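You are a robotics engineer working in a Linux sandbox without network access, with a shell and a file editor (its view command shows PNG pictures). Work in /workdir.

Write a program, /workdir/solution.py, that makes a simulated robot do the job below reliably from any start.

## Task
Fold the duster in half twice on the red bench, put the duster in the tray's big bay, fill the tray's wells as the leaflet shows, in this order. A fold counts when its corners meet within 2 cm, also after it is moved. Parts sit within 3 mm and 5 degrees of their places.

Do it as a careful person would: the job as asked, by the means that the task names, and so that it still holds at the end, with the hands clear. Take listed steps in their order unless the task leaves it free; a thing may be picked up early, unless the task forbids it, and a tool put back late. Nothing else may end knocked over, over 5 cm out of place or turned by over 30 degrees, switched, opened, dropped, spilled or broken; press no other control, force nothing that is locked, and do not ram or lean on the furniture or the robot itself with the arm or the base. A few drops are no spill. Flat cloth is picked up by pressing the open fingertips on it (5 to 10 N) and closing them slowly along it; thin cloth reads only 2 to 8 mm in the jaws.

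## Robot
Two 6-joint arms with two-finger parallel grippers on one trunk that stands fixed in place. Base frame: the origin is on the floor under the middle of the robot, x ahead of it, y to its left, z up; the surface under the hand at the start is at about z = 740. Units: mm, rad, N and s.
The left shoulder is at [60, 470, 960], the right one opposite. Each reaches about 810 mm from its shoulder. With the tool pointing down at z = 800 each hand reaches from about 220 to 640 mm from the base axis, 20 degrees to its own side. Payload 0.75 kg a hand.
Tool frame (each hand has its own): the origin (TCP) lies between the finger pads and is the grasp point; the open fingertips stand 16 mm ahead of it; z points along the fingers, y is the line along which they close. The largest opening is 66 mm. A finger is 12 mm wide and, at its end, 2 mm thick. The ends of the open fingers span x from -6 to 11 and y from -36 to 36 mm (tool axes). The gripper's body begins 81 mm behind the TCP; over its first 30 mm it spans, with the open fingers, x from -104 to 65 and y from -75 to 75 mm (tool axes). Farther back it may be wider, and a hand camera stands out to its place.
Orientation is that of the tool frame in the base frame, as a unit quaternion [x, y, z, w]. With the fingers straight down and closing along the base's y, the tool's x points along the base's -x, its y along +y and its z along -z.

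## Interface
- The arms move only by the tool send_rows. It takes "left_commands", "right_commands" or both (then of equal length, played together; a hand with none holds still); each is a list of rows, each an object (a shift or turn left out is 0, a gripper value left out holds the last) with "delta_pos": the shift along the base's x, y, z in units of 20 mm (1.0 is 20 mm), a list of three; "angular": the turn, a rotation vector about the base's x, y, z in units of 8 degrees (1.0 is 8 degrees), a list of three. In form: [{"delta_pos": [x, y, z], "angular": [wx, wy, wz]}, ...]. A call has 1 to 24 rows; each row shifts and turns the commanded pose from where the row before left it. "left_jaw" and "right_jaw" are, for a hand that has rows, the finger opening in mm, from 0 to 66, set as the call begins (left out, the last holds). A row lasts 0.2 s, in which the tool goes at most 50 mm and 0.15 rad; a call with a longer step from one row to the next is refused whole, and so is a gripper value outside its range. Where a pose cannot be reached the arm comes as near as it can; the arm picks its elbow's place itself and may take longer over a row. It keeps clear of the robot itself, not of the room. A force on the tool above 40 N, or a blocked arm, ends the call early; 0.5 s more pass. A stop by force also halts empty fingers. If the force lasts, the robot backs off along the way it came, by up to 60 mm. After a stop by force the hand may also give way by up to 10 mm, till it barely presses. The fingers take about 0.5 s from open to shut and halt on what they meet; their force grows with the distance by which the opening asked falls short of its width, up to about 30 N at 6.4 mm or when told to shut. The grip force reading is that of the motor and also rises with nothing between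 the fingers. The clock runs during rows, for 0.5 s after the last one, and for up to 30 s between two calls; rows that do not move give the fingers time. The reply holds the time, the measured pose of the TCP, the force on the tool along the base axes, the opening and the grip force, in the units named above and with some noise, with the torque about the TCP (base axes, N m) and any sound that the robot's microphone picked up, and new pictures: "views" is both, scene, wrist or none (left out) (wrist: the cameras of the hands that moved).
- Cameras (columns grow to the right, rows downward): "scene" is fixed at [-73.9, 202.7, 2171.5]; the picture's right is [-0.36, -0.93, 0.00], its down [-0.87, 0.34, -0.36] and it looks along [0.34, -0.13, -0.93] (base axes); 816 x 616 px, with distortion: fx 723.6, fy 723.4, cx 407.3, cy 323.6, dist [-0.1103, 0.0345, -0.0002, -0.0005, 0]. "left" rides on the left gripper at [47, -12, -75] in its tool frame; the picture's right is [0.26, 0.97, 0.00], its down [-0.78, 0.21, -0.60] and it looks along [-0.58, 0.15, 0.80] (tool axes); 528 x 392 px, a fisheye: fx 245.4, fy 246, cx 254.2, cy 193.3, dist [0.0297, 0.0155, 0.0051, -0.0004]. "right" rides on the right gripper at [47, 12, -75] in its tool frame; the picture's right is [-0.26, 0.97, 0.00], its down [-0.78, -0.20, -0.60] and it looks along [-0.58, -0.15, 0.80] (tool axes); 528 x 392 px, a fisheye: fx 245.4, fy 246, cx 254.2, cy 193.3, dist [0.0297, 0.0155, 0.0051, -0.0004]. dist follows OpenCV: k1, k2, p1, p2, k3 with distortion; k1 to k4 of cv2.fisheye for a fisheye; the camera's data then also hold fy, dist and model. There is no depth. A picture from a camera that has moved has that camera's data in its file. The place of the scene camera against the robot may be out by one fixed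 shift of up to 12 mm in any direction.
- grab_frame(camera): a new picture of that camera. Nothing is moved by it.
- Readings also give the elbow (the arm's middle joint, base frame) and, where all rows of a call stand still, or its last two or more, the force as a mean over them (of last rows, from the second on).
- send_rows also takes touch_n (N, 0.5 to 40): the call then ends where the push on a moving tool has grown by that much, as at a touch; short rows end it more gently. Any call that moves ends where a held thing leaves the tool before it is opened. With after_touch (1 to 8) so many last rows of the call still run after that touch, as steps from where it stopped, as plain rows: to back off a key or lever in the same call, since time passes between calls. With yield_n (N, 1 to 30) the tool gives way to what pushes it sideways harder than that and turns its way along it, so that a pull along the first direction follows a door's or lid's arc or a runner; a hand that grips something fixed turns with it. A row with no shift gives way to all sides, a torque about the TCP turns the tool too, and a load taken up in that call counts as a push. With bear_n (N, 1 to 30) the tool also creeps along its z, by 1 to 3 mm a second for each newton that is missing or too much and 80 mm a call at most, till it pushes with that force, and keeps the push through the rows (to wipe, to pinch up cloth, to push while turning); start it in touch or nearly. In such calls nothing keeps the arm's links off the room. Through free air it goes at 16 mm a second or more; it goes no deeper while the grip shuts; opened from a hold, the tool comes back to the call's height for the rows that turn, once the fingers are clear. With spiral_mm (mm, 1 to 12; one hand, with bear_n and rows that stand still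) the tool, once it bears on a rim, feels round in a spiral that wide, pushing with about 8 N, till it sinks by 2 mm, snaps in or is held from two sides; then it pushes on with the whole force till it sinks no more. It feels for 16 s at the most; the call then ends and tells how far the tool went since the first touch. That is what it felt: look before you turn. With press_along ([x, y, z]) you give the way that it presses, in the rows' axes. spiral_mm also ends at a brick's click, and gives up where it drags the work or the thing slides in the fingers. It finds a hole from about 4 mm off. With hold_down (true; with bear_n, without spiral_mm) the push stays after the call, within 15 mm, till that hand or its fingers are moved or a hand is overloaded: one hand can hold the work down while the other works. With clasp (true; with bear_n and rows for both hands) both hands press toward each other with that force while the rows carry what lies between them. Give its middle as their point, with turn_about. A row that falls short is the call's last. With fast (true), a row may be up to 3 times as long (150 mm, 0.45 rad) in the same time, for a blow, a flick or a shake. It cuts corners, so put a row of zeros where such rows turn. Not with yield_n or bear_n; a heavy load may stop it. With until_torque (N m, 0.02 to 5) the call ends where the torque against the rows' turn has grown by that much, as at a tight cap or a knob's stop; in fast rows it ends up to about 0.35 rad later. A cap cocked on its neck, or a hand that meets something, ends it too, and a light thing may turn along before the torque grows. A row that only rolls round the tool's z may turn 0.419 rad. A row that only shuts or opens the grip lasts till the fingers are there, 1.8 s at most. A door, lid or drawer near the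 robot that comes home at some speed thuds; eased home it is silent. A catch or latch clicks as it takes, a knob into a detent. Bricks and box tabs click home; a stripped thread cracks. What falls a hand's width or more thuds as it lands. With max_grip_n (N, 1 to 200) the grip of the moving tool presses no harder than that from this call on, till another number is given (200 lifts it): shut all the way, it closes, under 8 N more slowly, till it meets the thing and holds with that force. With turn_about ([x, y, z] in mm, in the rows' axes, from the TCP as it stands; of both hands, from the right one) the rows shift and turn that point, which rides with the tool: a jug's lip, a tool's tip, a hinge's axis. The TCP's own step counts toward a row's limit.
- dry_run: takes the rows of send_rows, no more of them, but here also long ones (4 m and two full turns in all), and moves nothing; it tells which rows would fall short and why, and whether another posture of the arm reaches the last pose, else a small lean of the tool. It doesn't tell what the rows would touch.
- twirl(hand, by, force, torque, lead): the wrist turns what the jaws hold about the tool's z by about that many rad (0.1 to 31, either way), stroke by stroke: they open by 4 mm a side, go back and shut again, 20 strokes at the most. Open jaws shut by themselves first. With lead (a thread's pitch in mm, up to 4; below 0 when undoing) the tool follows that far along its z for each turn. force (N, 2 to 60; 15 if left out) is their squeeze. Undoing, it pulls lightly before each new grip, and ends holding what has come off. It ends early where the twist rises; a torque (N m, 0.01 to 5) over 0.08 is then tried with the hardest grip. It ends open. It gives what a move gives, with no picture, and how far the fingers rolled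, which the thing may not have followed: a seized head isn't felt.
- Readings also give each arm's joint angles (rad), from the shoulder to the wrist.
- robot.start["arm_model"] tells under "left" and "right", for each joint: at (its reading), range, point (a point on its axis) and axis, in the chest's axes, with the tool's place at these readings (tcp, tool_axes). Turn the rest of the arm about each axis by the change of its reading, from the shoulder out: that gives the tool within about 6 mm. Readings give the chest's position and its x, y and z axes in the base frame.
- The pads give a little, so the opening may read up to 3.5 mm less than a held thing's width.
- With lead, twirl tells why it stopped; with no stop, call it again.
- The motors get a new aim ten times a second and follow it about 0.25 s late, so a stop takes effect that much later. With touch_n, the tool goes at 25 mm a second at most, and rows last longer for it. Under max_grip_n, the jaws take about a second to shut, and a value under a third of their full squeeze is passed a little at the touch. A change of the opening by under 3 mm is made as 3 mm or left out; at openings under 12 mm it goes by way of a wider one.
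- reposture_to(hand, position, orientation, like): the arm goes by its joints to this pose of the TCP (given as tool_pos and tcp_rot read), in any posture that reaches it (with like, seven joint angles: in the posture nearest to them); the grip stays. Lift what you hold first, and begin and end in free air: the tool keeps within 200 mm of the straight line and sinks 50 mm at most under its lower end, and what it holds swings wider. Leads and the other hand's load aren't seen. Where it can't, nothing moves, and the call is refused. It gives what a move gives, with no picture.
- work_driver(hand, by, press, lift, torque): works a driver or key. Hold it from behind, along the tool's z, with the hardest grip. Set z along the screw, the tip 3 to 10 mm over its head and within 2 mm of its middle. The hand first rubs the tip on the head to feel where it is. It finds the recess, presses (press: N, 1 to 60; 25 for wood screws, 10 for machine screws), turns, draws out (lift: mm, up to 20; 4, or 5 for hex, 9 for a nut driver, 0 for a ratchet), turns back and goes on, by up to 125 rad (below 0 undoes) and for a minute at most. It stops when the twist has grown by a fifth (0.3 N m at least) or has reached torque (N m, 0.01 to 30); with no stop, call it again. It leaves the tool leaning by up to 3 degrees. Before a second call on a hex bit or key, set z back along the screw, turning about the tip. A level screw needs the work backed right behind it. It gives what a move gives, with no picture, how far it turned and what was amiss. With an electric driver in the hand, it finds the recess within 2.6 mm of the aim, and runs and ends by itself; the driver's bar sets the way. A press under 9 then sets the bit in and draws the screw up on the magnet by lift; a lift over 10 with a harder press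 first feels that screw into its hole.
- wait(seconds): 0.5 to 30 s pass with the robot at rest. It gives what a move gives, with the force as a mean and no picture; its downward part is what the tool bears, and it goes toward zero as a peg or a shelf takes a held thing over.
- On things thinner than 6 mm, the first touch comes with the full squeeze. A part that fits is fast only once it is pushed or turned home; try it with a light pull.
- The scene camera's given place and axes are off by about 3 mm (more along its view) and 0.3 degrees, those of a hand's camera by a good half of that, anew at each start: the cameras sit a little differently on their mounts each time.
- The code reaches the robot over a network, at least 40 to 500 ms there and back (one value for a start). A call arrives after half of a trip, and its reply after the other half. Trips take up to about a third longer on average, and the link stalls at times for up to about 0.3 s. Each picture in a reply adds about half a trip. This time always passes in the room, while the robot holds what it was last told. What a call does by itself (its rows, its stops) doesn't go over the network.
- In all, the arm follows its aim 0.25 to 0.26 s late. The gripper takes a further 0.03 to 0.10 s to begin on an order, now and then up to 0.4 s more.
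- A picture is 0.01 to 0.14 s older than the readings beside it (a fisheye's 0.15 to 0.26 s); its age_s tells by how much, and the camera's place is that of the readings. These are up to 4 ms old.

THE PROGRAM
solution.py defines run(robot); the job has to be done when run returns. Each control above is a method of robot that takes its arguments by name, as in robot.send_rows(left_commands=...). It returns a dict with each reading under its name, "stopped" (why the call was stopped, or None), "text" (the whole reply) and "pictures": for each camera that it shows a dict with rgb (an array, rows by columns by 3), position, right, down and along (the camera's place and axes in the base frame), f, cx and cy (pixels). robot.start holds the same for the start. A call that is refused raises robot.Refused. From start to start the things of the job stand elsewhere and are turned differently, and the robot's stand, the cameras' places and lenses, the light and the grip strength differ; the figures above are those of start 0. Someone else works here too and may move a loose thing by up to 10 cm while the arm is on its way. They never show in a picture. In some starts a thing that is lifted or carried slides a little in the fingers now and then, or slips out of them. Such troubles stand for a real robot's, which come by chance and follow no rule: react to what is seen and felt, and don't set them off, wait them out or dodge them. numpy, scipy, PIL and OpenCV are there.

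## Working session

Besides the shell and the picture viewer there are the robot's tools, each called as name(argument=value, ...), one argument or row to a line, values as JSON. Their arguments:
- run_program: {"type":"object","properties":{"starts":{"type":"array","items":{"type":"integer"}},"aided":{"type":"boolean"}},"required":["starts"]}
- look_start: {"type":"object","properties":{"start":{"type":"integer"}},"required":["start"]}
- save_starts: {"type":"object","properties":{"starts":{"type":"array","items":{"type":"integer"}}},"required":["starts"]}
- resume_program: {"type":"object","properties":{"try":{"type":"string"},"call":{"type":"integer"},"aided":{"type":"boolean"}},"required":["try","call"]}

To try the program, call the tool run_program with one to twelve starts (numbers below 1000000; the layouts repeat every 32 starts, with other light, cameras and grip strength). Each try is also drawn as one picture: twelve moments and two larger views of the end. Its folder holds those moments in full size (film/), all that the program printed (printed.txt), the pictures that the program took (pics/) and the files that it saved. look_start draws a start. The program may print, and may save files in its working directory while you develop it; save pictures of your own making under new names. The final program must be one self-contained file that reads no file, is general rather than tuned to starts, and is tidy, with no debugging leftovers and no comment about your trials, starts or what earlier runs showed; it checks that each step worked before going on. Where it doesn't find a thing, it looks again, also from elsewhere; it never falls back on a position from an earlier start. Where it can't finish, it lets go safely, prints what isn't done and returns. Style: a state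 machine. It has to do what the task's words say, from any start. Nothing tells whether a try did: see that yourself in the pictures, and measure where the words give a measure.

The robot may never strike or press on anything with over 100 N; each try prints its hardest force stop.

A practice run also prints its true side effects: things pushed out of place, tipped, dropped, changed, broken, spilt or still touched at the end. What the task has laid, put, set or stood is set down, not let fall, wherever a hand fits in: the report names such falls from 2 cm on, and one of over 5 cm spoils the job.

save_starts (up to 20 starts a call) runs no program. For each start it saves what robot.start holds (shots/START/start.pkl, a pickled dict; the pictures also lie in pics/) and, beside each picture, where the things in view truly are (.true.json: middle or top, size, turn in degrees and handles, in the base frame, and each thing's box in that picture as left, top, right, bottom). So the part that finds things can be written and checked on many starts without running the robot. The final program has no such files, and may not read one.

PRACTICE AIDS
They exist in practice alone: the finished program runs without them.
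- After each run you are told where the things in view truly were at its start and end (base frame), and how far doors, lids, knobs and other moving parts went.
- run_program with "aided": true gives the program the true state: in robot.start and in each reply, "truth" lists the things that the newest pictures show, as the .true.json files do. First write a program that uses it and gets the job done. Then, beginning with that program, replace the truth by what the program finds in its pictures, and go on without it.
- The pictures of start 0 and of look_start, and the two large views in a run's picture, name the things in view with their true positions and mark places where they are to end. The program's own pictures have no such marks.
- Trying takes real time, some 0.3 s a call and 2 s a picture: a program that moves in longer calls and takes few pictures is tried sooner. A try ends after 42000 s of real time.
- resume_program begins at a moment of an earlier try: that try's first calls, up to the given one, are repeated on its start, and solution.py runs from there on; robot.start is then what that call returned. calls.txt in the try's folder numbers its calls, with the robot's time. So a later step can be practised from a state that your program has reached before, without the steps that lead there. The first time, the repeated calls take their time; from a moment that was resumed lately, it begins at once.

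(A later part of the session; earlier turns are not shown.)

```bash
cd /workdir/dev; cat src/40_cloth.py src/60_job.py
```

```text
# ---------------------------------------------------------------- seeing the duster

DUSTER = 314.0
CLOTH_Z = BENCH_Z + 2
CLOTH_GRID = Grid((170, 860), (-560, 400), 1.5)


def largest_patch(mask):
    count, labels, stats, _ = cv2.connectedComponentsWithStats(mask.astype(np.uint8))
    return labels == 1 + np.argmax(stats[1:, cv2.CC_STAT_AREA]) if count > 1 else mask > 0


def cloth_pixels(view, site):
    """Where a picture shows the duster, and where the bare bench.

    Its sheen is as pale as the tray's wood, so pale pixels count only off the tray.
    """
    rgb = cv2.GaussianBlur(balanced(view), (0, 0), 0.8)
    red, yellow = hues(rgb)
    tint = (red > 0.02) & (red < 0.32) & (rgb[..., 0] > 32)
    sure = cv2.morphologyEx(np.uint8(tint & (yellow > 0.58)), cv2.MORPH_OPEN, disc(1))
    pale = np.uint8(tint & (yellow > 0.26) & (rgb[..., 0] > 90))
    blot_out(pale, view, to_world(site.tray, box_corners(
        *((-side / 2 - 4, side / 2 + 4) for side in TRAY_SIZE), (BENCH_Z, TRAY_RIM_Z + 3))))
    cloth = (cv2.dilate(sure, disc(1)) > 0) & (yellow > 0.45) | (cv2.erode(pale, disc(1)) > 0)
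    return np.uint8(cloth), np.uint8(is_bench(rgb) & ~cloth)


@dataclass
class Corner:
    point: np.ndarray
    angle: float
    sides: np.ndarray       # the two directions in which the outline leaves it
    index: int

    @property
    def inward(self):
        return unit(self.sides.sum(0))


class Outline:
    """The duster's outline on the bench, carved out of several views."""

    def __init__(self, views, site, z=CLOTH_Z):
        points = CLOTH_GRID.points(z)
        seen, cloth, bench = np.zeros((3,) + points.shape[:2])
        for view in views:
            layers = np.dstack([view.clear, *cloth_pixels(view, site)]) * view.clear[..., None]
            layers = view.sample(layers.astype(np.float32), points) > 0.5
            seen, cloth, bench = seen + layers[..., 0], cloth + layers[..., 1], bench + layers[..., 2]
        self.bare = (bench > 0).astype(np.uint8)
        mask = ((2 * cloth >= np.maximum(seen, 1)) & (bench == 0)
                & (outside_by(to_local(site.tray, points), *WELL_BAY) > 0)).astype(np.uint8)
        self.mask = ndimage.binary_fill_holes(
            largest_patch(cv2.morphologyEx(mask, cv2.MORPH_CLOSE, disc(2)))).astype(np.uint8)
        self.area = self.mask.sum() * CLOTH_GRID.step ** 2
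        if self.area < 1000:
            raise Trouble("the duster is not in view")
        cells = cv2.findContours(self.mask, cv2.RETR_EXTERNAL, cv2.CHAIN_APPROX_NONE)[0][0][:, 0]
        loop = ndimage.gaussian_filter1d(CLOTH_GRID.place(cells), 1.0, axis=0, mode="wrap")
        run = np.r_[0, np.cumsum(norm(np.diff(loop, axis=0)))]
        marks = np.arange(run[-1])
        self.points = np.c_[np.interp(marks, run, loop[:, 0]), np.interp(marks, run, loop[:, 1]),
                            np.full(len(marks), z)]
        self.middle = points[self.mask > 0].mean(0)

    def covers(self, points):
        return sample(self.mask, CLOTH_GRID.cell(np.atleast_2d(points)), cv2.INTER_NEAREST) > 0

    def stretch(self, start, end):
        return self.points[np.arange(start, end) % len(self.points)]

    def corners(self, widest=135 * DEG):
        """The convex corners, with their sides fitted as straight lines."""
        ahead, behind = (unit(np.roll(self.points, k, 0) - self.points) for k in (-18, 18))
        angles = np.arccos(np.clip((ahead * behind).sum(1), -1, 1))
        angles[~self.covers(self.points + unit(ahead + behind) * 6)] = np.pi
        found = []
        for i in np.flatnonzero((angles == ndimage.minimum_filter1d(angles, 31, mode="wrap"))
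                                & (angles < widest)):
            runs = self.stretch(i + 5, i + 32), self.stretch(i - 31, i - 4)[::-1]
            sides = unit([run[14:].mean(0) - run[:13].mean(0) for run in runs])
            angle = np.arccos(np.clip(sides[0] @ sides[1], -1, 1))
            found.append(Corner(self.points[i] - unit(sides.sum(0)) * 2.5, angle, sides, i))
        return found

    def is_free(self, corner):
        """Whether the bare bench shows round a corner, so that no shadow of the robot cuts it."""
        around = corner.point + 10 * np.array([-corner.inward, *-corner.sides])
        return self.shows_bench(around).sum() >= 2

    def corner_near(self, point, inward, within):
        """The free corner that faces this way and lies nearest to a point, or None."""
        corners = [corner for corner in self.corners() if self.is_free(corner)
                   and corner.inward @ inward > 0.6 and norm((corner.point - point)[:2]) < within]
        return min(corners, key=lambda corner: norm(corner.point - point), default=None)

    def sides(self, length, slack):
        """Pairs of square corners with a straight edge of about this length between them, each
        as (fault, left, right) for someone who looks across that edge onto the duster."""
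        found = []
        for left, right in itertools.permutations(self.corners(), 2):
            way = unit(left.point - right.point)
            across = np.cross(way, UP)
            edge = np.linspace(left.point, right.point, 12)[1:-1]
            skews = [np.arccos(np.clip(corner.inward @ unit(across + way * sign), -1, 1))
                     for corner, sign in ((left, -1), (right, 1))]
            fault = max(abs(norm(left.point - right.point) - length) / slack, max(skews) / (28 * DEG),
                        *(abs(corner.angle - 85 * DEG) / (30 * DEG) for corner in (left, right)))
            if (fault < 1 and self.covers(edge + across * 30).all()
                    and self.covers(edge - across * 25).sum() < 2):
                found.append((fault, left, right))
        return sorted(found, key=lambda side: side[0])

    def crossing(self, point, inward, within):
        """Where a line through a point enters the outline from the bare bench, or None."""
        line = point + np.arange(-within, within, 0.5)[:, None] * inward
        inside = sample(self.mask.astype(np.float32), CLOTH_GRID.cell(line)) > 0.5
        entries = line[1:][inside[1:] & ~inside[:-1]]
        return next((entry for entry in entries if self.shows_bench(entry - inward * 6)[0]), None)

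    def shows_bench(self, points):
        return sample(self.bare, CLOTH_GRID.cell(np.atleast_2d(points)), cv2.INTER_NEAREST) > 0

    def box(self):
        """The short and the long side of the smallest rectangle round it."""
        return sorted(cv2.minAreaRect(np.float32(self.points[:, :2]))[1])

    def meeting(self, point, ways):
        """Where the two sides that leave a point these ways would meet if their corner were
        not turned over."""
        normals, levels = [], []
        for way in ways:
            marks = point + np.arange(25, 80, 3)[:, None] * unit(way)
            run = self.points[norm(self.points - marks[:, None]).argmin(1), :2]
            dx, dy, x, y = cv2.fitLine(np.float32(run), cv2.DIST_HUBER, 0, 0.01, 0.01)[:, 0]
            normals.append((dy, -dx))
            levels.append(dy * x - dx * y)
        return at_height(np.linalg.lstsq(normals, levels, rcond=None)[0], point[2])

    def frame(self):
        """The meetings of its four sides: near left, near right, far right and far left."""
        box = np.c_[cv2.boxPoints(cv2.minAreaRect(np.float32(self.points[:, :2]))), [self.middle[2]] * 4]
        box = box[np.argsort([heading(corner - box.mean(0)) for corner in box])]
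        box = np.roll(box, -np.argmin(unit(np.roll(box, -1, 0) - box)[:, 1]), 0)
        return np.array([self.meeting(box[i], box[[i - 1, i - 3]] - box[i]) for i in range(4)])


def is_spread(outline):
    """Whether it lies open, with a side toward the robot."""
    frame = outline.frame()
    sides = np.roll(frame, -1, 0) - frame
    return (outline.area > 0.7 * DUSTER ** 2 and abs(norm(sides[0]) - DUSTER + 4) < 14
            and abs(unit(sides[0])[0]) < 0.4 and abs(unit(sides[[1, 3]]) @ unit(sides[0])).max() < 0.25)


def is_folded(outline, times):
    """Whether its outline is that of a duster folded in half so many times."""
    excess = outline.box() - DUSTER / np.array([2, times])
    return outline.area > 0.88 * DUSTER ** 2 / 2 ** times and -12 < excess.min() and excess.max() < 28


def see_duster(rig, site, target=None, z=CLOTH_Z):
    """Look at the duster with both hands, then from above with the arms out of the way."""
    target = np.array([site.front + 190, site.lane, z]) if target is None else target
    travel(rig, {arm: arm.gazing((min(target[0], 430), site.lane + arm.side * 210, 1080), target,
                                 below=14 * DEG) for arm in rig.arms},
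           jaws=dict.fromkeys(rig.arms, OPEN))
    views = [rig.look(arm) for arm in rig.arms]
    travel(rig, {arm: arm.rest for arm in rig.arms})
    outline = Outline(views + [rig.overview()], site, z)
    dbg("see", outline.area / DUSTER ** 2, np.array(outline.box()), [(*k.point[:2].astype(int).tolist(), round(k.angle / DEG)) for k in outline.corners()])
    dbg("   frame", outline.frame()[:, :2].round().tolist())
    keep("outline", outline)
    return outline


class CloseLook:
    """A corner of the laid out duster, as the hand over it sees it: the point where its sides,
    which leave it about these ways, meet, and how far the cloth stays from that point."""

    def __init__(self, view, site, guess, ways):
        outline = Outline([view], site)
        self.view, self.ways = view, ways
        self.point = outline.meeting(outline.meeting(guess, ways), ways)
        self.blunt = norm(outline.points - self.point).min() if norm(self.point - guess) < 40 else np.inf
        dbg("   near corner", self.point, self.point - guess, self.blunt)
        keep("close", self.point, ways, self.blunt)


def see_near_corners(rig, site, outline):
    frame = outline.frame()
    guesses = {rig.left: (frame[0], unit(frame[[3, 1]] - frame[0])),
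               rig.right: (frame[1], unit(frame[[2, 0]] - frame[1]))}
    poses = {arm: arm.eased(point + ways.sum(0) * 18 + UP * 75, heading(ways.sum(0)), tip=TIP)
             for arm, (point, ways) in guesses.items()}
    if not all(poses.values()) or min(room(pose, OPEN, site.blocks()) for pose in poses.values()) < 5:
        raise Trouble("the hands can't get over the duster's corners")
    travel(rig, poses, jaws=dict.fromkeys(poses, OPEN))
    return {arm: CloseLook(rig.look(arm), site, *guess) for arm, guess in guesses.items()}


def are_sharp(corners):
    return max(corner.blunt for corner in corners.values()) < 11


def edge_axes(corners):
    """The middle of the edge between two corners (left, right), and the directions along it to the
    left and across it."""
    left, right = (corner.point for corner in corners.values())
    return (left + right) / 2, unit(left - right), np.cross(unit(left - right), UP)
# ---------------------------------------------------------------- keeping track

def look_at_wells(rig, site):
    """A view from the right hand, by which the tray's place is measured anew."""
    view = rig.look(rig.right)
    site.tray, _ = tray_in_view(site, view, site.parts.values(), reaches=(16, 10, 6, 4, 2))
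    site.parts.update({name: seated(site, name) for name in site.filled})
    return view


def follow_tray(rig, site):
    """Look whether the tray has been moved, and if so measure its new place."""
    place = find_tray([rig.overview()])
    if place is not None:
        place[2] = site.tray[2] + wrap(place[2] - site.tray[2], np.pi)
    dbg("tray check", place is not None and (place - site.tray) * [1, 1, 57.3])
    if place is None or norm(place[:2] - site.tray[:2]) < 9 and abs(place[2] - site.tray[2]) < 3 * DEG:
        return
    site.tray = place
    for spot in ((-110, 200, 930), (-190, 40, 920)):
        pose = rig.right.gazing(site.on_tray(*spot), site.on_tray(-100, 0))
        if pose:
            travel(rig, {rig.right: pose}, jaws={rig.right: OPEN})
            look_at_wells(rig, site)


def look_round(rig, site, turned):
    """Views of the whole bench; turned asks for other viewpoints than the usual ones."""
    views = []
    for x, y, yaw in ((360, 200, -25), (480, 300, 0), (330, 470, 10)):
        poses = {arm: arm.eased(np.array([x + 40 * turned, arm.side * y, 980.0 - 40 * turned]),
                                arm.side * (yaw - 50 * turned) * DEG) for arm in rig.arms}
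        travel(rig, poses, jaws=dict.fromkeys(poses, OPEN))
        views += [rig.look(arm) for arm in rig.arms]
    travel(rig, {arm: arm.rest for arm in rig.arms})
    return views + [rig.overview()]


def bench_spots(site, ys):
    return Grid((site.front + 55, 760), ys, 20).points(BENCH_Z).reshape(-1, 3)


def in_the_way(site, outline, point, margin=0.0):
    """Whether a part that stands here could be swept by the duster or the hands that hold it."""
    x, y = point[:2] - margin
    return (x < site.front + 400 and y < site.lane + 260
            or x < site.front + 250 and y < site.strip[1] + DUSTER / 2 + 80
            or norm((outline.points - point)[:, :2]).min() < 80 + margin)


def side_spots(site, outline, part):
    """Places to the left of the duster's way for a part; those that are packed last go farthest."""
    wish = part.foot[0], 340 if part.shape.round else 470
    return sorted((spot for spot in bench_spots(site, (100, site.bench[1] + 605))
                   if not in_the_way(site, outline, spot, 15) and 250 < norm(spot[:2] - LEFT_SHOULDER) < 660),
                  key=lambda spot: norm(spot[:2] - wish))


def middle_spots(rig, site):
    """Places where the right hand can take a part upright, the best for both hands first."""
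    return sorted((spot for spot in bench_spots(site, (-240, 60)) if rig.right.slack(spot + UP * 55, DOWN) > 0.08),
                  key=lambda spot: norm(spot[:2] - [370, -20]))


def free_hands(rig, site):
    """Set down whatever the hands hold, and draw them back."""
    for arm in rig.arms:
        if arm.held and arm.gap > 10:
            try:
                stand_part(rig, site, arm, arm.held,
                           sorted(bench_spots(site, (-200, 500)), key=lambda spot: norm(spot - arm.p)))
            except Trouble:
                if arm.held:
                    rig.move({arm: [(at_height(arm.p, BENCH_Z + 25), arm.axes)]}, speed=25, touch_n=12)
                    let_go(rig, arm, arm.held.carried(arm.aim), 14)
        arm.held = None
    put_down_duster(rig, site)


# ---------------------------------------------------------------- the state machine

class Job:
    """Each state is a method that does one step, checks it and names the next state."""

    # state: how often it may be tried (for each part), and the state that follows a Trouble
    STATES = {
        "survey": (2, "survey"),
        "find_parts": (10, "find_parts"),
        "read_duster": (60, "read_duster"),
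        "clear_lane": (5, "find_parts"),
        "shake_out": (18, "read_duster"),
        "spread": (18, "read_duster"),
        "fold_once": (18, "read_duster"),
        "check_strip": (18, "read_duster"),
        "fold_again": (12, "check_strip"),
        "check_packet": (12, "read_duster"),
        "stow": (6, "check_bay"),
        "check_bay": (8, "read_duster"),
        "next_part": (30, "next_part"),
        "hand_over": (8, "find_parts"),
        "seat": (6, "check_wells"),
        "check_wells": (8, "check_wells"),
    }

    def __init__(self, robot):
        self.rig = Rig(robot)
        self.site = None
        self.views = []
        self.outline = None
        self.name = None        # the part in hand
        self.misses = 0         # how often in a row a side of the duster could not be taken
        self.stowed = False
        self.tries = collections.Counter()

    def tried(self, state):
        return self.tries[state, self.name]

    def urgency(self, part):
        """The order in which parts are cleared away: those that have given trouble come last."""
        return self.tries["clear_lane", part.name], part.shape.round, -part.foot[1]

    def closed_corner(self):
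        """The corner of the twice folded duster in which its creases meet."""
        return max(self.outline.corners(), key=lambda corner: corner.point @ [1, -1, 0])

    def survey(self):
        self.site, self.views = survey(self.rig)
        return "find_parts"

    def find_parts(self):
        site = self.site
        follow_tray(self.rig, site)
        wanted = [name for name in WELLS if name not in site.filled]
        for turned in (False, True):
            views, self.views = self.views or look_round(self.rig, site, turned), []
            for name in wanted:
                last = site.parts.pop(name, None)
                part = find_part(name, views, site, near=last and last.middle)
                if part:
                    site.parts[name] = part
            wanted = [name for name in wanted if name not in site.parts]
            if not wanted:
                break
        self.name = None
        return "next_part" if self.stowed else "read_duster"

    def read_duster(self):
        self.outline = see_duster(self.rig, self.site)
        return self.duster_step()

    def duster_step(self):
        site = self.site
        self.name = next((part.name for part in sorted(site.parts.values(), key=self.urgency)
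                          if in_the_way(site, self.outline, part.middle)
                          and plan_grasp(self.rig.left, site, part, to_seat=False)), None)
        if self.name:
            return "clear_lane"
        return "fold_once" if is_spread(self.outline) else "spread"

    def clear_lane(self):
        rig, site = self.rig, self.site
        stand_part(rig, site, rig.left, take_part(rig, site, rig.left, self.name, to_seat=False),
                   side_spots(site, self.outline, site.parts[self.name]))
        state = self.duster_step()
        return state if state == "clear_lane" else "read_duster"

    def spread(self):
        self.misses += 1
        hold = self.misses < 3 and take_side(self.rig, self.site, self.outline, self.tried("spread"))
        self.misses = 0
        if not hold:
            return "shake_out"
        lay_flat(hold)
        return "read_duster"

    def shake_out(self):
        lay_flat(shake_out(self.rig, self.site, self.outline, self.tried("shake_out") - 1))
        return "read_duster"

    def fold_once(self):
        corners = see_near_corners(self.rig, self.site, self.outline)
        if not are_sharp(corners):
            return "spread"
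        fold_once(self.rig, self.site, corners)
        return "check_strip"

    def check_strip(self):
        self.outline = see_duster(self.rig, self.site)
        return "fold_again" if is_folded(self.outline, 1) else self.duster_step()

    def fold_again(self):
        corners = see_near_corners(self.rig, self.site, self.outline)
        if not are_sharp(corners):
            return "spread"
        fold_again(self.rig, self.site, corners)
        return "check_packet"

    def check_packet(self):
        self.outline = see_duster(self.rig, self.site)
        return "stow" if is_folded(self.outline, 2) else self.duster_step()

    def stow(self):
        rig, site = self.rig, self.site
        follow_tray(rig, site)
        corner = self.closed_corner()
        dbg("stow cost", [cost for cost, _ in corner_poses(rig.right, site, corner, PACKET_GAP, 0)][:1])
        if norm((corner.point - rig.right.shoulder)[:2]) > 640 and corner.point[1] > 0:
            draw_near(rig, site, corner)
            return "check_packet"
        stow(rig, site, corner)
        return "check_bay"

    def check_bay(self):
        site = self.site
        self.outline = see_duster(self.rig, site, site.on_tray(*BIG_BAY[:2]), TRAY_FLOOR_Z + 6)
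        beyond = outside_by(to_local(site.tray, self.outline.points), *BIG_BAY).max()
        dbg("bay", beyond)
        if max(self.outline.box()) > DUSTER / 2 + 45:
            return "read_duster"
        self.stowed = beyond < 8
        return "next_part" if self.stowed else "stow"

    def next_part(self):
        site = self.site
        self.name = next((name for name in WELLS if name not in site.filled), None)
        if self.name is None:
            return "check_wells"
        if self.name not in site.parts:
            return "find_parts"
        part = site.parts[self.name]
        ready = part.lean < 10 * DEG and plan_grasp(self.rig.right, site, part, to_seat=True)
        return "seat" if ready else "hand_over"

    def hand_over(self):
        """Stand the part where the right hand, which alone reaches the wells, can take it upright."""
        rig, site = self.rig, self.site
        part = site.parts[self.name]
        arms = sorted(rig.arms, key=lambda arm: -arm.side * part.middle[1])
        arm = next((arm for arm in arms if plan_grasp(arm, site, part, to_seat=False)), arms[0])
        travel(rig, {rig.other(arm): rig.other(arm).rest})
        stand_part(rig, site, arm, take_part(rig, site, arm, self.name, to_seat=False), middle_spots(rig, site))
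        return "next_part"

    def seat(self):
        rig, site = self.rig, self.site
        travel(rig, {rig.left: rig.left.rest})
        follow_tray(rig, site)
        seat_part(rig, site, rig.right, take_part(rig, site, rig.right, self.name, to_seat=True))
        if not sits_in_well(site, self.name, [look_at_wells(rig, site)]):
            raise Trouble(f"the {self.name} does not sit in its well")
        site.filled.append(self.name)
        return "next_part"

    def check_wells(self):
        rig, site, views = self.rig, self.site, []
        follow_tray(rig, site)
        for spot in ((-170, 150, 900), (-170, -110, 900)):
            pose = rig.right.gazing(site.on_tray(*spot), site.on_tray(-110, 0), below=8 * DEG)
            if pose:
                travel(rig, {rig.right: pose}, jaws={rig.right: OPEN})
                views.append(look_at_wells(rig, site))
        site.filled = [name for name in WELLS if sits_in_well(site, name, views)]
        return "done" if len(site.filled) == len(WELLS) else "find_parts"

    def undone(self):
        filled = self.site.filled if self.site else []
        return (([] if self.stowed else ["the duster is not folded and in the big bay"])
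                + [f"the {name} is not in its well" for name in WELLS if name not in filled])

    def make_safe(self):
        try:
            if self.site:
                free_hands(self.rig, self.site)
        except (Trouble, self.rig.robot.Refused) as trouble:
            print(f"freeing the hands: {trouble}")

    def work(self):
        state = "survey"
        while state != "done":
            limit, fallback = self.STATES[state]
            self.tries[state, self.name] += 1
            if self.tried(state) > limit:
                break
            keep("state", state, self.name)
            try:
                state = getattr(self, state)()
            except (Trouble, self.rig.robot.Refused) as trouble:
                print(f"{state}: {trouble}")
                self.make_safe()
                state = fallback
        self.make_safe()
        print("Not done: " + "; ".join(self.undone()) if self.undone() else "The kit is packed.")


def run(robot):
    Job(robot).work()
```

```bash
cd /workdir/dev; cat devtail.py exp25.py cs.py v5.py; sed -n '/def take_middles/,/^def scoop/p;/^def fold_once/,/^def scoop/p' src_v4/45_fold.py | head -80; grep -n "^def " src_v4/45_fold.py
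```

```text
# ---- development only
import pickle as _pk, traceback as _tb, time as _time, base64 as _b64, zlib as _zl
_LOG=[];_TXT=open('log.txt','w');_STATE=[]
def dbg(*a):
    with np.printoptions(precision=1,suppress=True,linewidth=200):
        _TXT.write('[%d] '%(len(_LOG)-1)+' '.join(('%.2f'%x if isinstance(x,(float,np.floating)) else str(x)) for x in a)+'\n');_TXT.flush()
_print=print
def print(*a): dbg('PRINT',*a)
def _pack(r):
    r=dict(r);r.pop('text',None)
    r['pictures']={k:{**p,'rgb':cv2.imencode('.png',np.ascontiguousarray(p['rgb']))[1]} for k,p in r.get('pictures',{}).items()}
    return r
class _Rec:
    n=0;tt=0
    def __init__(s,robot):
        _Rec.me=s;s._r=robot;s.start=robot.start
        for c in ('left','right','scene'):
            if c not in s.start['pictures']: s.start['pictures'][c]=robot.grab_frame(camera=c)['pictures'][c];_Rec.n+=1
        s.Refused=robot.Refused;_LOG.append(('start',{},_pack(robot.start)));s.truth={};s._t(robot.start)
    def _t(s,r):
        t=r.get('truth') or []
        for x in (t['things'] if isinstance(t,dict) else t): s.truth[x['name']]=x
    def __getattr__(s,n):
        def f(**k):
            r=getattr(s._r,n)(**k);_LOG.append((n,k,_pack(r)));s._t(r);s.last=r;s.tt=r.get('t',s.tt);_Rec.n+=1
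            for l in r['text'].split('\n'):
                if l and not l.startswith(('t:','left_','right_','chest','picture','truth','taken')) and 'joints allow' not in l and 'stops so far' not in l: dbg('   >>',l[:250])
            return r
        return f
def _wrap(main):
    def run(robot):
        try: main(_Rec(robot))
        except Exception: dbg(_tb.format_exc());_print(_tb.format_exc()[-100:])
        pics=[p for l in _LOG for p in l[2]['pictures'].values()]
        for k in range(0,len(pics),40):
            _pk.dump([p['rgb'] for p in pics[k:k+40]],open('pics%d.pkl'%(k//40),'wb'))
        for k,p in enumerate(pics): p['rgb']=k
        _pk.dump((_LOG,_STATE),open('log.pkl','wb'))
    return run
def keep(*a):
    if a[0] in('outline','truth'):
        d=_Rec.me.truth.get('duster');C=None
        if d:
            C=np.array(d['own_corners']);D=norm(C[:,None]-C)[np.triu_indices(4,1)]
            dbg('   TRUTH',a[1] if a[0]=='truth' else '',C.astype(int).tolist(),d.get('lies_open'),D[D<70].round(),{k:v for k,v in d.items() if k not in('name','centre','corners','top_z','own_corners','lies_open','box')} or '')
        if a[0]=='outline': a=('outline',a[1].points,[(k.point,k.angle) for k in a[1].corners()],C)
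    if a[0]=='off' and a[1] in _Rec.me.truth:
        T=_Rec.me.truth;t=T['wooden kit tray'];dbg('   TOFF',np.array(T[a[1]]['centre'])-t['centre']-[*WELLS[a[1]][:2],8+SHAPES[a[1]].height/2],t['yaw'])
    if a[0]=='state': dbg('STATE',*a[1:],'call',_Rec.n,'t',round(getattr(_Rec.me,'tt',0)))
    if a[0]=='part' and a[1] in _Rec.me.truth: t=_Rec.me.truth[a[1]];dbg('   TRUTH',t['centre'],t.get('yaw'),t.get('tilt'))
    _STATE.append((len(_LOG)-1,_Rec.n)+a)
def restore(rig,c):
    rig.scene_error=np.array(c[2])
    for a,e in zip(rig.arms,c[3:]): a.error=np.array(e);a.resync()
    return Site(np.array(c[0]),np.array(c[1]))

class Job2(Job):
    def peek(s):
        g=s.rig;F=s.outline.frame();L=g.left
        for yaw,h,t,d in ((-45,60,0,25),(-90,12,30,-45)):
            p=L.eased(F[0]+along(yaw*DEG)*d+UP*h+[25*(t>0),0,0],yaw*DEG,leaning(yaw*DEG,t*DEG),tip=TIP,most=0)
            if p and room(p,OPEN,s.site.blocks())>5: travel(g,{L:p});g.look(L);keep('peek',F)
        travel(g,{L:L.rest})
    def stow(s):
        s.peek()
        if s.rig.robot.tt<LIMIT and s.tried('fold_again')<3: return s.duster_step()
        return Job.stow(s)
    def read_duster(s): return 'done' if s.rig.robot.tt>LIMIT+400 else Job.read_duster(s)
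    def next_part(s): return 'done' if s.rig.robot.tt>LIMIT+900 else Job.next_part(s)
LIMIT=300
def run(robot): Job2(robot).work()
# cs.py run : true corners at the fold steps
import sys,re,glob
for d in sorted(glob.glob(f'/workdir/runs/{int(sys.argv[1]):03d}_start*')):
    st=None
    for l in open(d+'/log.txt'):
        if 'STATE' in l: st=l.split()[2]
        m=re.match(r'\[(\d+)\] +TRUTH (\w*) (\[\[.*\]\]) \S+ (\[.*?\])',l)
        if m and re.search(sys.argv[2],(st or '')+' '+m[2]): print(d.split('start')[1],m[1],(st or '')[-5:],m[2],m[3].replace(' ',''),re.sub(r'[ .]+',' ',m[4]))
# v5.py run cols start:idx,idx ... : sheet
import sys
from lib import *
ims=[];cols=int(sys.argv[2]);w=1560//cols;h=w*392//528
for a in sys.argv[3:]:
    st,ii=a.split(':');l=Log(sys.argv[1],st)
    for r in ii.split(','):
        lo,hi=(map(int,r.split('-')) if '-' in r else (int(r),)*2)
        for i in range(lo,min(hi+1,len(l.L))):
            for c in l.L[i][2]['pictures']:
                p=l.pic(i,c)
                ims.append(label(fitto(Cam(p).top(220,720,-400,273,742,1.2) if c=='scene' else p['rgb'][::-1,::-1][50:,34:-34],w,h),f'{st}:{i}{c[0]}'))
save('a.png',grid(ims,cols))
def fold_once(rig, site, corners):
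    """Lift the spread duster by the middles of two edges, so that it hangs double, and lay it down.

    Each half is trailed over the bench in turn, which takes the curl out of its corners.
    """
    inward = unit(corners[rig.right].point - corners[rig.left].point)
    edges = {arm: Edge(corner.point + corner.ways[0] * DUSTER / 2, inward * arm.side)
             for arm, corner in corners.items()}
    pinch(rig, find_edges(rig, site, edges, plan_edges(site, edges, 16, 10)[1]), EDGE_GAP)
    check_holding(rig.arms)
    hold, front, length = Hold(rig, site), site.front, DUSTER / 2 - 8
    hold.lift(length, front + 190, site.lane)
    keep("truth", "hangs")
    hold.go(*(hold.at(front + ahead, site.lane, height) for ahead, height in ((160, 130), (90, 85), (-5, 55))),
            speed=80)
    keep("truth", "trailed")
    x, y = site.strip
    hold.go(hold.at(front - 24, site.lane, length + 30))
    hold.draw_on(length, y, (front + 5, 110), (front + 70, 60), (x + length - 25, 30), (x + length - 4, 7))
    keep("truth", "laid")
    release(rig, rig.arms)


def scoop(rig, site, arm, edge):
3:def lay_flat(hold):
11:def take_side(rig, site, outline, attempt):
35:def edge_spots(outline):
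47:def pinch_nearest_corner(rig, site, arm, middle):
61:def pinch_heap(rig, site, outline, attempt):
80:def shake_out(rig, site, outline, attempt):
112:def fold_once(rig, site, corners):
135:def scoop(rig, site, arm, edge):
151:def fold_again(rig, site, corners):
183:def draw_near(rig, site, corner):
192:def stow(rig, site, corner):
```

```bash
cd /workdir/dev; for i in $(seq 8 27); do echo "exp$i: $(grep -ho '^def [a-zA-Z_0-9]*' exp$i.py | cut -c5- | tr '\n' ' ') | $(grep -h '^#' exp$i.py | head -2 | cut -c1-120)"; done; for v in 1 2 3; do echo v$v; grep -h -A2 'def fold_again' src_v$v/*.py | grep '"""' | head -2; done; ls ../runs | sed 's/_start.*//' | uniq -c | tail -22 | tr '\n' ' '
```

```text
exp8: run  | 
exp9: first second run  | 
exp10: run  | 
exp11: run  | 
exp12: run  | 
exp13: grab run  | 
exp14: run  | 
exp15: grab fold2 stow2 run  | 
exp16: grab fold2 stow2 run  | 
exp17: desc tipped fold2 stow2 run  | 
exp18: run  | 
exp19: run  | 
exp20: desc fold2 stow2 run  | 
exp21: run  | 
exp22: desc pinch_edge least letgo fold1 fold2 stow2 run  | 
exp23: run  | 
exp24: run  | 
exp25: run  | 
exp26: trial run  | 
exp27: fold1 run  | 
v1
v2
    """Lift the folded duster by the middles of its long sides, and lay it down toward the tray."""
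v3
    """Fold the once folded duster, taking it by the middles of its open edge and its crease."""
      1 029       1 030       1 031       1 032       1 033       1 034       1 035       1 036       1 037       1 038       1 039       8 040       1 041       1 042       1 043       1 044       1 045       1 046       1 047      10 048       1 049      10 050 
```

```bash
cd /workdir/dev; python3 cs.py 48 'hangs|check_strip|check_packet' | cut -c1-130
```

```text
33 167 _once hangs [[423,189,774],[418,-125,795],[436,-122,782],[437,191,778]] [15 22 ]
33 178 strip  [[270,244,742],[289,-72,743],[274,-70,742],[273,244,741]] [ 3 15 ]
33 203 acket  [[270,241,743],[291,252,753],[280,244,751],[272,241,741]] [26 13 3 14 25 13 ]
33 346 _once hangs [[447,186,796],[438,174,779],[417,-121,776],[420,-89,794]] [23 37 ]
33 357 strip  [[273,250,741],[280,225,746],[273,-70,751],[294,-34,753]] [26 42 ]
33 382 acket  [[269,249,741],[279,225,745],[268,244,759],[292,219,744]] [26 19 38 26 14 38 ]
33 402 acket  [[339,170,741],[341,144,745],[343,164,756],[354,130,743]] [26 17 43 23 19 38 ]
34 168 _once hangs [[428,201,775],[442,-109,784],[427,-124,790],[427,187,777]] [14 22 ]
34 179 strip  [[266,254,744],[273,-63,741],[276,-68,743],[269,243,743]] [11 6 ]
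34 210 strip  [[265,253,744],[271,-61,741],[279,-67,741],[268,242,743]] [11 10 ]
34 237 acket  [[265,253,744],[270,248,758],[267,259,751],[267,242,743]] [16 9 11 13 16 19 ]
34 414 _once hangs [[428,204,775],[429,-111,776],[438,-110,779],[442,199,776]] [15 10 ]
34 425 strip  [[268,258,745],[271,-60,745],[272,-58,744],[267,257,742]] [3 2 ]
34 456 strip  [[267,255,745],[278,-58,746],[277,-57,744],[266,254,742]] [3 2 ]
34 481 acket  [[267,256,745],[269,260,747],[263,248,754],[267,255,742]] [ 5 13 3 15 7 14 ]
34 500 acket  [[322,167,746],[325,167,748],[317,157,754],[321,167,742]] [ 4 14 4 14 7 16 ]
35 250 _once hangs [[424,203,775],[445,-111,783],[455,-114,786],[438,196,778]] [16 11 ]
35 261 strip  [[266,259,744],[271,-59,741],[278,-63,741],[268,252,741]] [8 8 ]
35 286 acket  [[265,256,744],[267,250,756],[275,257,750],[267,249,741]] [14 12 8 12 15 14 ]
35 430 _once hangs [[434,-115,775],[419,200,778],[426,190,781],[449,-109,776]] [16 13 ]
35 441 strip  [[269,-58,744],[278,251,767],[275,238,751],[268,-55,741]] [ 4 21 ]
35 466 acket  [[306,269,788],[282,274,770],[276,266,751],[338,216,744]] [30 48 21 ]
43 218 _once hangs [[441,207,775],[429,199,771],[421,-111,774],[442,-102,779]] [15 23 ]
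43 229 strip  [[263,256,742],[262,248,746],[279,-63,753],[286,-61,742]] [ 9 13 ]
43 254 acket  [[261,255,741],[260,248,744],[263,256,747],[297,213,776]] [ 8 6 65 9 60 62 ]
46 211 _once hangs [[439,193,773],[432,179,773],[433,-132,790],[456,-112,792]] [16 31 ]
46 222 strip  [[271,248,741],[273,236,745],[280,-75,748],[275,-66,741]] [13 12 ]
46 247 acket  [[271,243,741],[273,232,745],[279,264,749],[283,232,761]] [12 24 26 33 19 34 ]
46 585 _once hangs [[429,198,775],[433,195,781],[415,-91,780],[423,-106,783]] [ 8 17 ]
46 596 strip  [[272,255,742],[273,253,741],[274,-28,752],[277,-55,743]] [ 2 29 ]
46 621 acket  [[269,251,743],[272,251,742],[287,230,745],[287,257,762]] [ 3 28 27 26 26 32 ]
46 640 acket  [[330,160,743],[332,159,742],[337,134,745],[347,158,757]] [ 2 27 22 26 21 29 ]
49 261 _once hangs [[457,207,783],[459,-89,771],[444,-116,785],[436,193,775]] [26 34 ]
49 272 strip  [[267,259,741],[264,-55,741],[283,-71,741],[265,243,748]] [18 25 ]
49 303 strip  [[266,254,741],[264,-57,741],[285,-71,741],[263,237,748]] [19 25 ]
49 334 strip  [[265,251,741],[268,-59,742],[284,-68,741],[262,232,747]] [20 18 ]
49 366 strip  [[265,251,741],[268,-60,741],[287,-69,741],[262,232,747]] [20 21 ]
49 397 strip  [[265,245,741],[265,-67,741],[286,-75,742],[258,218,744]] [28 22 ]
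49 424 acket  [[259,239,741],[266,259,762],[277,252,759],[253,213,745]] [30 29 27 13 51 48 ]
49 443 acket  [[307,153,741],[317,165,762],[334,161,762],[296,126,744]] [26 35 29 17 48 55 ]
50 248 _once hangs [[473,-113,775],[495,-99,779],[496,204,779],[467,194,778]] [26 31 ]
50 259 strip  [[321,-40,743],[325,-31,741],[327,278,741],[319,268,746]] [10 14 ]
50 272 strip  [[321,-40,743],[325,-31,741],[327,278,741],[319,268,746]] [10 14 ]
50 285 strip  [[321,-40,743],[325,-31,741],[327,278,741],[319,268,746]] [10 14 ]
50 298 strip  [[321,-40,743],[325,-31,741],[327,278,741],[319,268,746]] [10 14 ]
50 311 strip  [[321,-40,743],[325,-31,741],[327,278,741],[319,268,746]] [10 14 ]
50 324 strip  [[321,-40,743],[325,-31,741],[327,278,741],[319,268,746]] [10 14 ]
50 337 strip  [[321,-40,743],[325,-31,741],[327,278,741],[319,268,746]] [10 14 ]
50 350 strip  [[321,-40,743],[325,-31,741],[327,278,741],[319,268,746]] [10 14 ]
50 363 strip  [[321,-40,743],[325,-31,741],[327,278,741],[319,268,746]] [10 14 ]
50 376 strip  [[321,-40,743],[325,-31,741],[327,278,741],[319,268,746]] [10 14 ]
50 389 strip  [[321,-40,743],[325,-31,741],[327,278,741],[319,268,746]] [10 14 ]
50 402 strip  [[321,-40,743],[325,-31,741],[327,278,741],[319,268,746]] [10 14 ]
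50 415 strip  [[321,-40,743],[325,-31,741],[327,278,741],[319,268,746]] [10 14 ]
53 301 _once hangs [[498,-102,774],[483,202,782],[495,211,788],[497,-100,777]] [ 4 16 ]
53 312 strip  [[318,-32,741],[316,280,741],[323,288,741],[321,-28,741]] [ 5 11 ]
53 343 strip  [[323,-30,741],[315,277,741],[323,286,741],[321,-26,741]] [ 4 12 ]
53 368 acket  [[313,310,749],[315,295,741],[324,302,741],[319,305,758]] [17 16 12 11 20 18 ]
53 391 acket  [[391,234,753],[387,220,741],[398,224,741],[392,221,762]] [19 17 16 12 22 22 ]
54 160 _once hangs [[430,203,770],[427,-110,777],[451,-115,782],[446,192,774]] [20 25 ]
54 291 _once hangs [[453,207,791],[465,189,784],[447,-109,774],[437,-90,774]] [23 21 ]
```

```bash
cd /workdir/dev; grep -n "STATE\|pressed\|  down\|wiped\|scoop" ../runs/050_start50/log.txt | cut -c1-90 | sed -n 1,40p
```

```text
1:[0] STATE survey None call 0 t 0
5:[38] STATE find_parts None call 38 t 53
15:[39] STATE read_duster None call 39 t 53
19:[45] STATE clear_lane cork rubber call 45 t 72
25:[57]    down [ 0.5 -0.8  0.2] [ 0.5 -0.3  5.6]
27:[60] STATE clear_lane red filler stick call 60 t 92
33:[72]    down [ 0.6 -0.3 -0.6] [1.3 0.4 5.3]
35:[75] STATE clear_lane black filler stick call 75 t 113
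41:[88]    down [3.  0.7 6.9] [-7.6 -1.4  1.6]
42:[89]    down [2.8 0.4 5.2] [-5.9 -1.   2. ]
43:[90]    down [3.1 0.5 2.5] [-4.7 -0.8  1.8]
44:[91]    down [2.9 0.7 0.2] [-5.6 -0.8  2.4]
46:[94] STATE clear_lane oil bottle call 94 t 139
52:[107]    down [ 1.9 -0.2  0.8] [ 1.5 -0.7  5.4]
53:[108]    down [ 2.3 -0.2  0.6] [-0.1 -0.3 10.2]
55:[111] STATE read_duster None call 111 t 159
59:[116] STATE spread None call 116 t 168
60:[116] STATE shake_out None call 116 t 168
64:[122]    pressed [('r', 65, 0, array([ 0.7,  0.1, -0.9]), array([-2., -2., 11.]), '')]
73:[140]    pressed [('l', -6, 0, array([ 0.7,  1. , -1.4]), array([ 0.,  1., 17.]), '')]
83:[160]    pressed [('r', 7, 21, array([-0.2,  0.9,  1.8]), array([ -7., -16.,  11.]), ''
89:[168] STATE read_duster None call 168 t 276
93:[173] STATE spread None call 173 t 283
99:[181]    pressed [('l', -98, 0, array([-1. ,  0.9, -0. ]), array([-3.,  2.,  9.]), ''),
104:[189] STATE read_duster None call 189 t 322
108:[194] STATE fold_once None call 194 t 329
115:[205]    pressed [('l', -96, 7, array([ 0.7, -0.2,  0.8]), array([-5.,  4., 10.]), '')
126:[218]    down ['', '']
128:[222]    wiped ['', '']
129:[222] STATE check_strip None call 222 t 372
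133:[227] STATE fold_again None call 227 t 380
138:[236]    scoop [-0.8  0.8  2. ] [-3.2  5.  13. ] -10 21 
141:[244]    down [-0.6 -0.2 10.8] 
143:[247]    wiped ['']
144:[247] STATE check_packet None call 247 t 418
148:[252] STATE stow None call 252 t 426
156:[267]    pressed [('l', -52, 0, array([ 1.3, -0.4,  1.1]), array([-5.,  6.,  9.]), '')
158:[272] STATE check_packet None call 272 t 470
162:[277] STATE stow None call 277 t 478
170:[292]    pressed [('r', 89, 43, array([1.9, 2.7, 5.6]), array([-7., -7., 12.]), '')]
```

```bash
cd /workdir/dev; python3 v5.py 50 3 50:204,217,221,236,244,247
```

```text
(no output)
```

View /workdir/tmp/a.png

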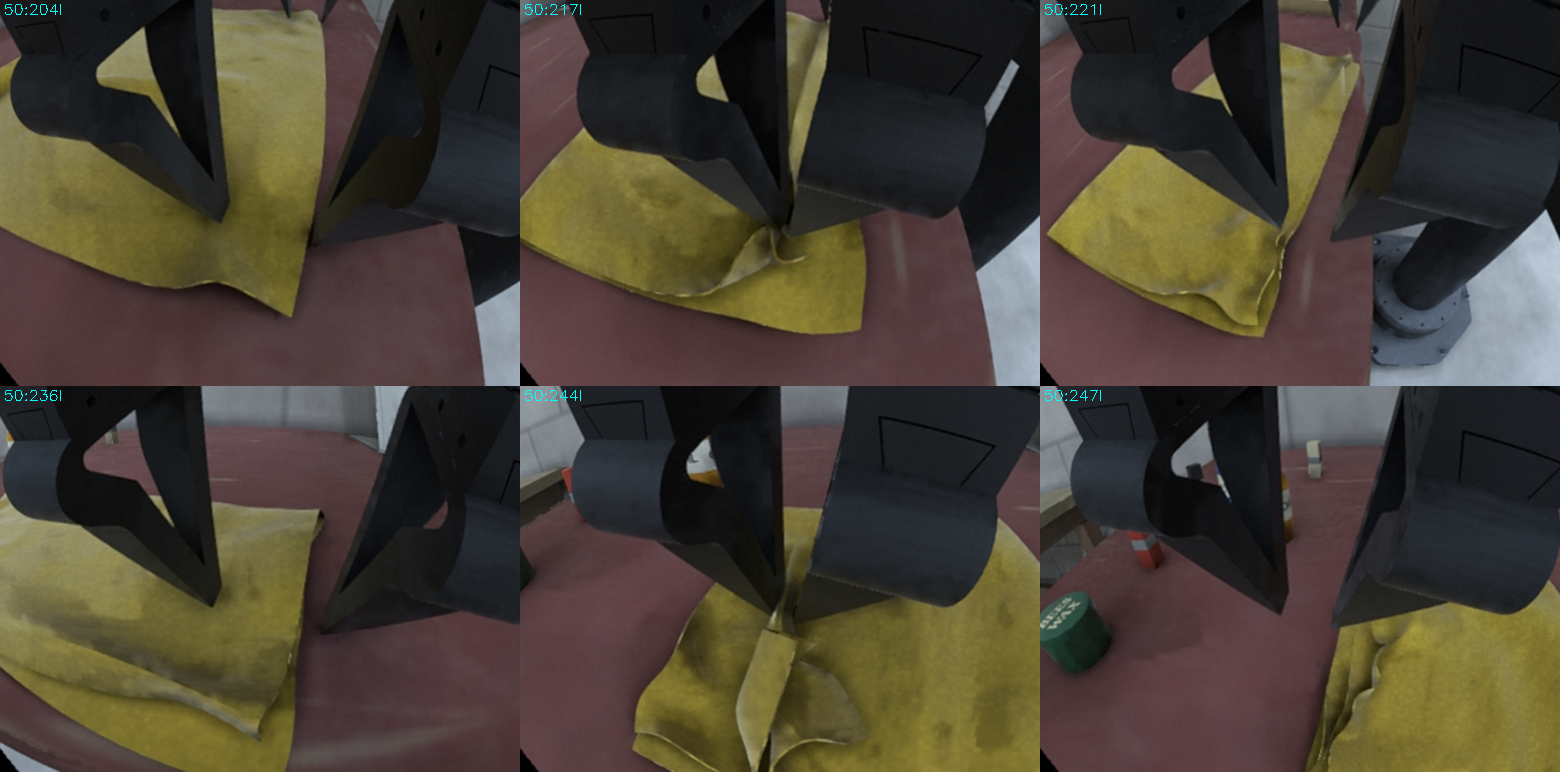

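```bash
cd /workdir/dev; sed -n '/^def fold_again/,/^def stow/p' src_v3/4*.py | head -40; sed -n '/^def fold2/,/^def stow2/p' exp22.py | head -40; python3 cs.py 40 'check_strip|check_packet|again' | cut -c1-130 | head -20; cat exp26.py | head -40
```

```text
def fold_again(rig, site, outline, corners):
    """Fold the once folded duster, taking it by the middles of its open edge and its crease."""
    near = np.array([corners[arm].point for arm in rig.arms])
    way = unit(near[0] - near[1])
    inward = np.cross(way, UP)
    crease = outline.crossing(near.mean(0) + inward * DUSTER / 2, -inward, 30)
    edges = {rig.left: Edge(near.mean(0), inward), rig.right: Edge(crease, -inward)}
    choices = {arm: pinch_poses(arm, site, edge.point + edge.inward * (SCOOP_BITE - SCOOP_GAP / 2), heading(way),
                                SCOOP_GAP, facing(-way * arm.side, 1.5, 25 * DEG)) for arm, edge in edges.items()}
    scoop(rig, find_edges(rig, site, edges, best_pair(choices)[1]), edges)
    check_holding(rig.arms)
    lay_double(Hold(rig, site))


def stow(rig, site, corner):
def fold2(g,site,o):
    L,R=g.arms;F=o.frame()
    M=(F[0]+F[1])/2;C=(F[2]+F[3])/2;v=unit(C-M);h0=heading(v);M=o.crossing(M,v,30);C=o.crossing(C,-v,30);dbg(M,C)
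    sl=(C,-v,18,h0,least(L,C-v*18,h0,-6))
    if SEQ:
        pinch_edge(g,site,{R:(M,v,6,h0,least(R,M+v*6,h0,4))},34,10)
        g.move({R:[pitched(tip_of(R),h0,30*DEG,TIP)]})
        pinch_edge(g,site,{L:sl},34,10)
    else: pinch_edge(g,site,{L:sl,R:(M,v,10,h0,27*DEG)},34)
    s={a:at_height(tip_of(a),740) for a in g.arms};yaws={a:h0 for a in g.arms}
    def go(y,h,speed=70):
        p=pair_poses({a:np.array([s[a][0],y,740+h]) for a in s},yaws,{a:a.aim for a in g.arms},site.fixtures(),[])
        g.move({a:[p[a]] for a in p},speed,rest=2);g.look(R);keep('truth',str(desc(g)[1]))
    y=M[1]
    for dy,h in ((0,60),(15,130),(50,170),(20,135),(-30,100),(-90,50),(-120,25),(-135,8)): go(y+dy,h)
    letgo(g)
def stow2(g,site,o):
0 254 again rim [[300,196,743],[293,-75,752],[315,-119,743],[310,192,741]] [11 50 ]
0 258 again back [[299,195,744],[296,-70,755],[316,-119,744],[310,192,741]] [12 54 ]
0 267 again rim [[287,180,744],[297,-71,755],[314,-118,744],[299,181,741]] [12 51 ]
0 271 again back [[288,180,744],[297,-71,755],[315,-118,744],[299,181,741]] [11 52 ]
0 279 again rim [[269,155,744],[284,-39,754],[315,-119,745],[298,180,741]] [38 ]
0 283 again back [[270,152,743],[286,-35,751],[315,-120,745],[298,180,741]] [40 ]
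0 290 again rim [[266,136,744],[282,-25,751],[308,-114,745],[291,173,741]] [45 ]
0 294 again back [[266,136,746],[282,-25,751],[308,-115,745],[292,174,741]] [46 ]
22 158 again rim [[295,-98,746],[292,171,747],[312,193,741],[308,-113,744]] [20 30 ]
22 162 again back [[295,-96,746],[292,170,747],[312,193,741],[309,-114,744]] [23 31 ]
22 170 again rim [[274,-59,743],[276,146,752],[293,179,741],[294,-102,745]] [47 39 ]
22 174 again back [[275,-53,743],[275,149,748],[294,180,741],[294,-102,745]] [53 37 ]
22 181 again rim [[267,-28,741],[261,111,747],[278,161,741],[283,-91,745]] [65 53 ]
22 185 again back [[277,-24,742],[267,108,747],[281,158,741],[287,-85,745]] [62 52 ]
22 192 again rim [[278,-8,743],[271,95,747],[280,150,741],[283,-71,745]] [63 56 ]
22 196 again back [[286,-1,741],[280,90,750],[281,148,742],[285,-68,745]] [67 59 ]
22 314 again rim [[302,-100,754],[306,183,751],[282,167,746],[295,-103,747]] [10 29 ]
22 324 again hangs [[303,121,785],[345,161,761],[312,158,771],[298,134,772]] [63 41 19 35 55 28 ]
22 448 again rim [[312,184,751],[300,178,741],[296,-94,746],[311,-79,741]] [17 22 ]
22 461 again hangs [[363,167,767],[318,150,775],[328,156,770],[334,152,808]] [49 37 52 13 37 39 ]

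def trial(g,site,arm,edge,gap,bite,roll,lead,roll2=0):
    ahead=np.cross(edge.inward,UP)
    ch=pinch_poses(arm,site,edge.point+edge.inward*(bite-gap/2),heading(ahead),gap,lambda y,p:20*abs(wrap(y-heading(ahead),np.pi))+.3*abs(wrap(y-arm.bearing(edge.point))))
    ch=[c for c in ch if arm.slack(*c[1])>.1]
    p,axes=find_edges(g,site,{arm:edge},{arm:ch[0][1]})[arm]
    rl=lambda a:(lambda ax:(p+axes[:,2]*TIP-ax[:,2]*TIP+UP*(gap/2*np.sin(roll*DEG)),ax))(turn(leaning(heading(edge.inward),a*DEG))@axes)
    pose=rl(roll)
    g.move({arm:[shifted(pose,UP*18)]},jaws={arm:gap});press(g,{arm:pose});p0=tip_of(arm)
    for o in np.linspace(gap,0,4)[1:]:
        ax=turn(leaning(heading(edge.inward),roll2/3*DEG))@arm.aim[1]
        g.move({arm:[(arm.aim[0]+(arm.aim[1]-ax)[:,2]*TIP+edge.inward*(gap/6+lead*(o>gap/2)),ax)]},jaws={arm:o},free=False,max_grip_n=40)
    g.grip({arm:0});d=tip_of(arm)-p0
    g.move({arm:[shifted(pose,edge.inward*(gap/2+5)+UP*35)]},speed=60,rest=2)
    g.look(arm);dbg('TRIAL',arm.name,gap,bite,roll,lead,roll2,'gap',arm.gap,d)
    g.move({arm:[shifted(pose,edge.inward*(gap/2-5)+UP*5)]},speed=60)
    g.grip({arm:20},rows=4)
    g.move({arm:[shifted(arm.aim,-edge.inward*30),shifted(arm.aim,-edge.inward*30+UP*60)]},speed=60)
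def run(robot):
    g,site=resume(robot);L,R=g.arms
    for params in ((52,42,2,4),(42,32,5,4,6),(32,21,3,4)):
        F=see_duster(g,site).frame();way=unit(F[0]-F[1]);inw=np.cross(way,UP)
        for arm,e in ((L,Edge((F[0]+F[3])/2,-way)),(R,Edge((F[1]+F[2])/2,way)),(L,Edge(F[0]-way*105,inw)),(R,Edge(F[1]+way*105,inw))):
            try: trial(g,site,arm,e,*params)
            except Trouble as t: dbg(t)
            travel(g,{arm:arm.eased(np.array([330,arm.side*300,930.]),0)})
```

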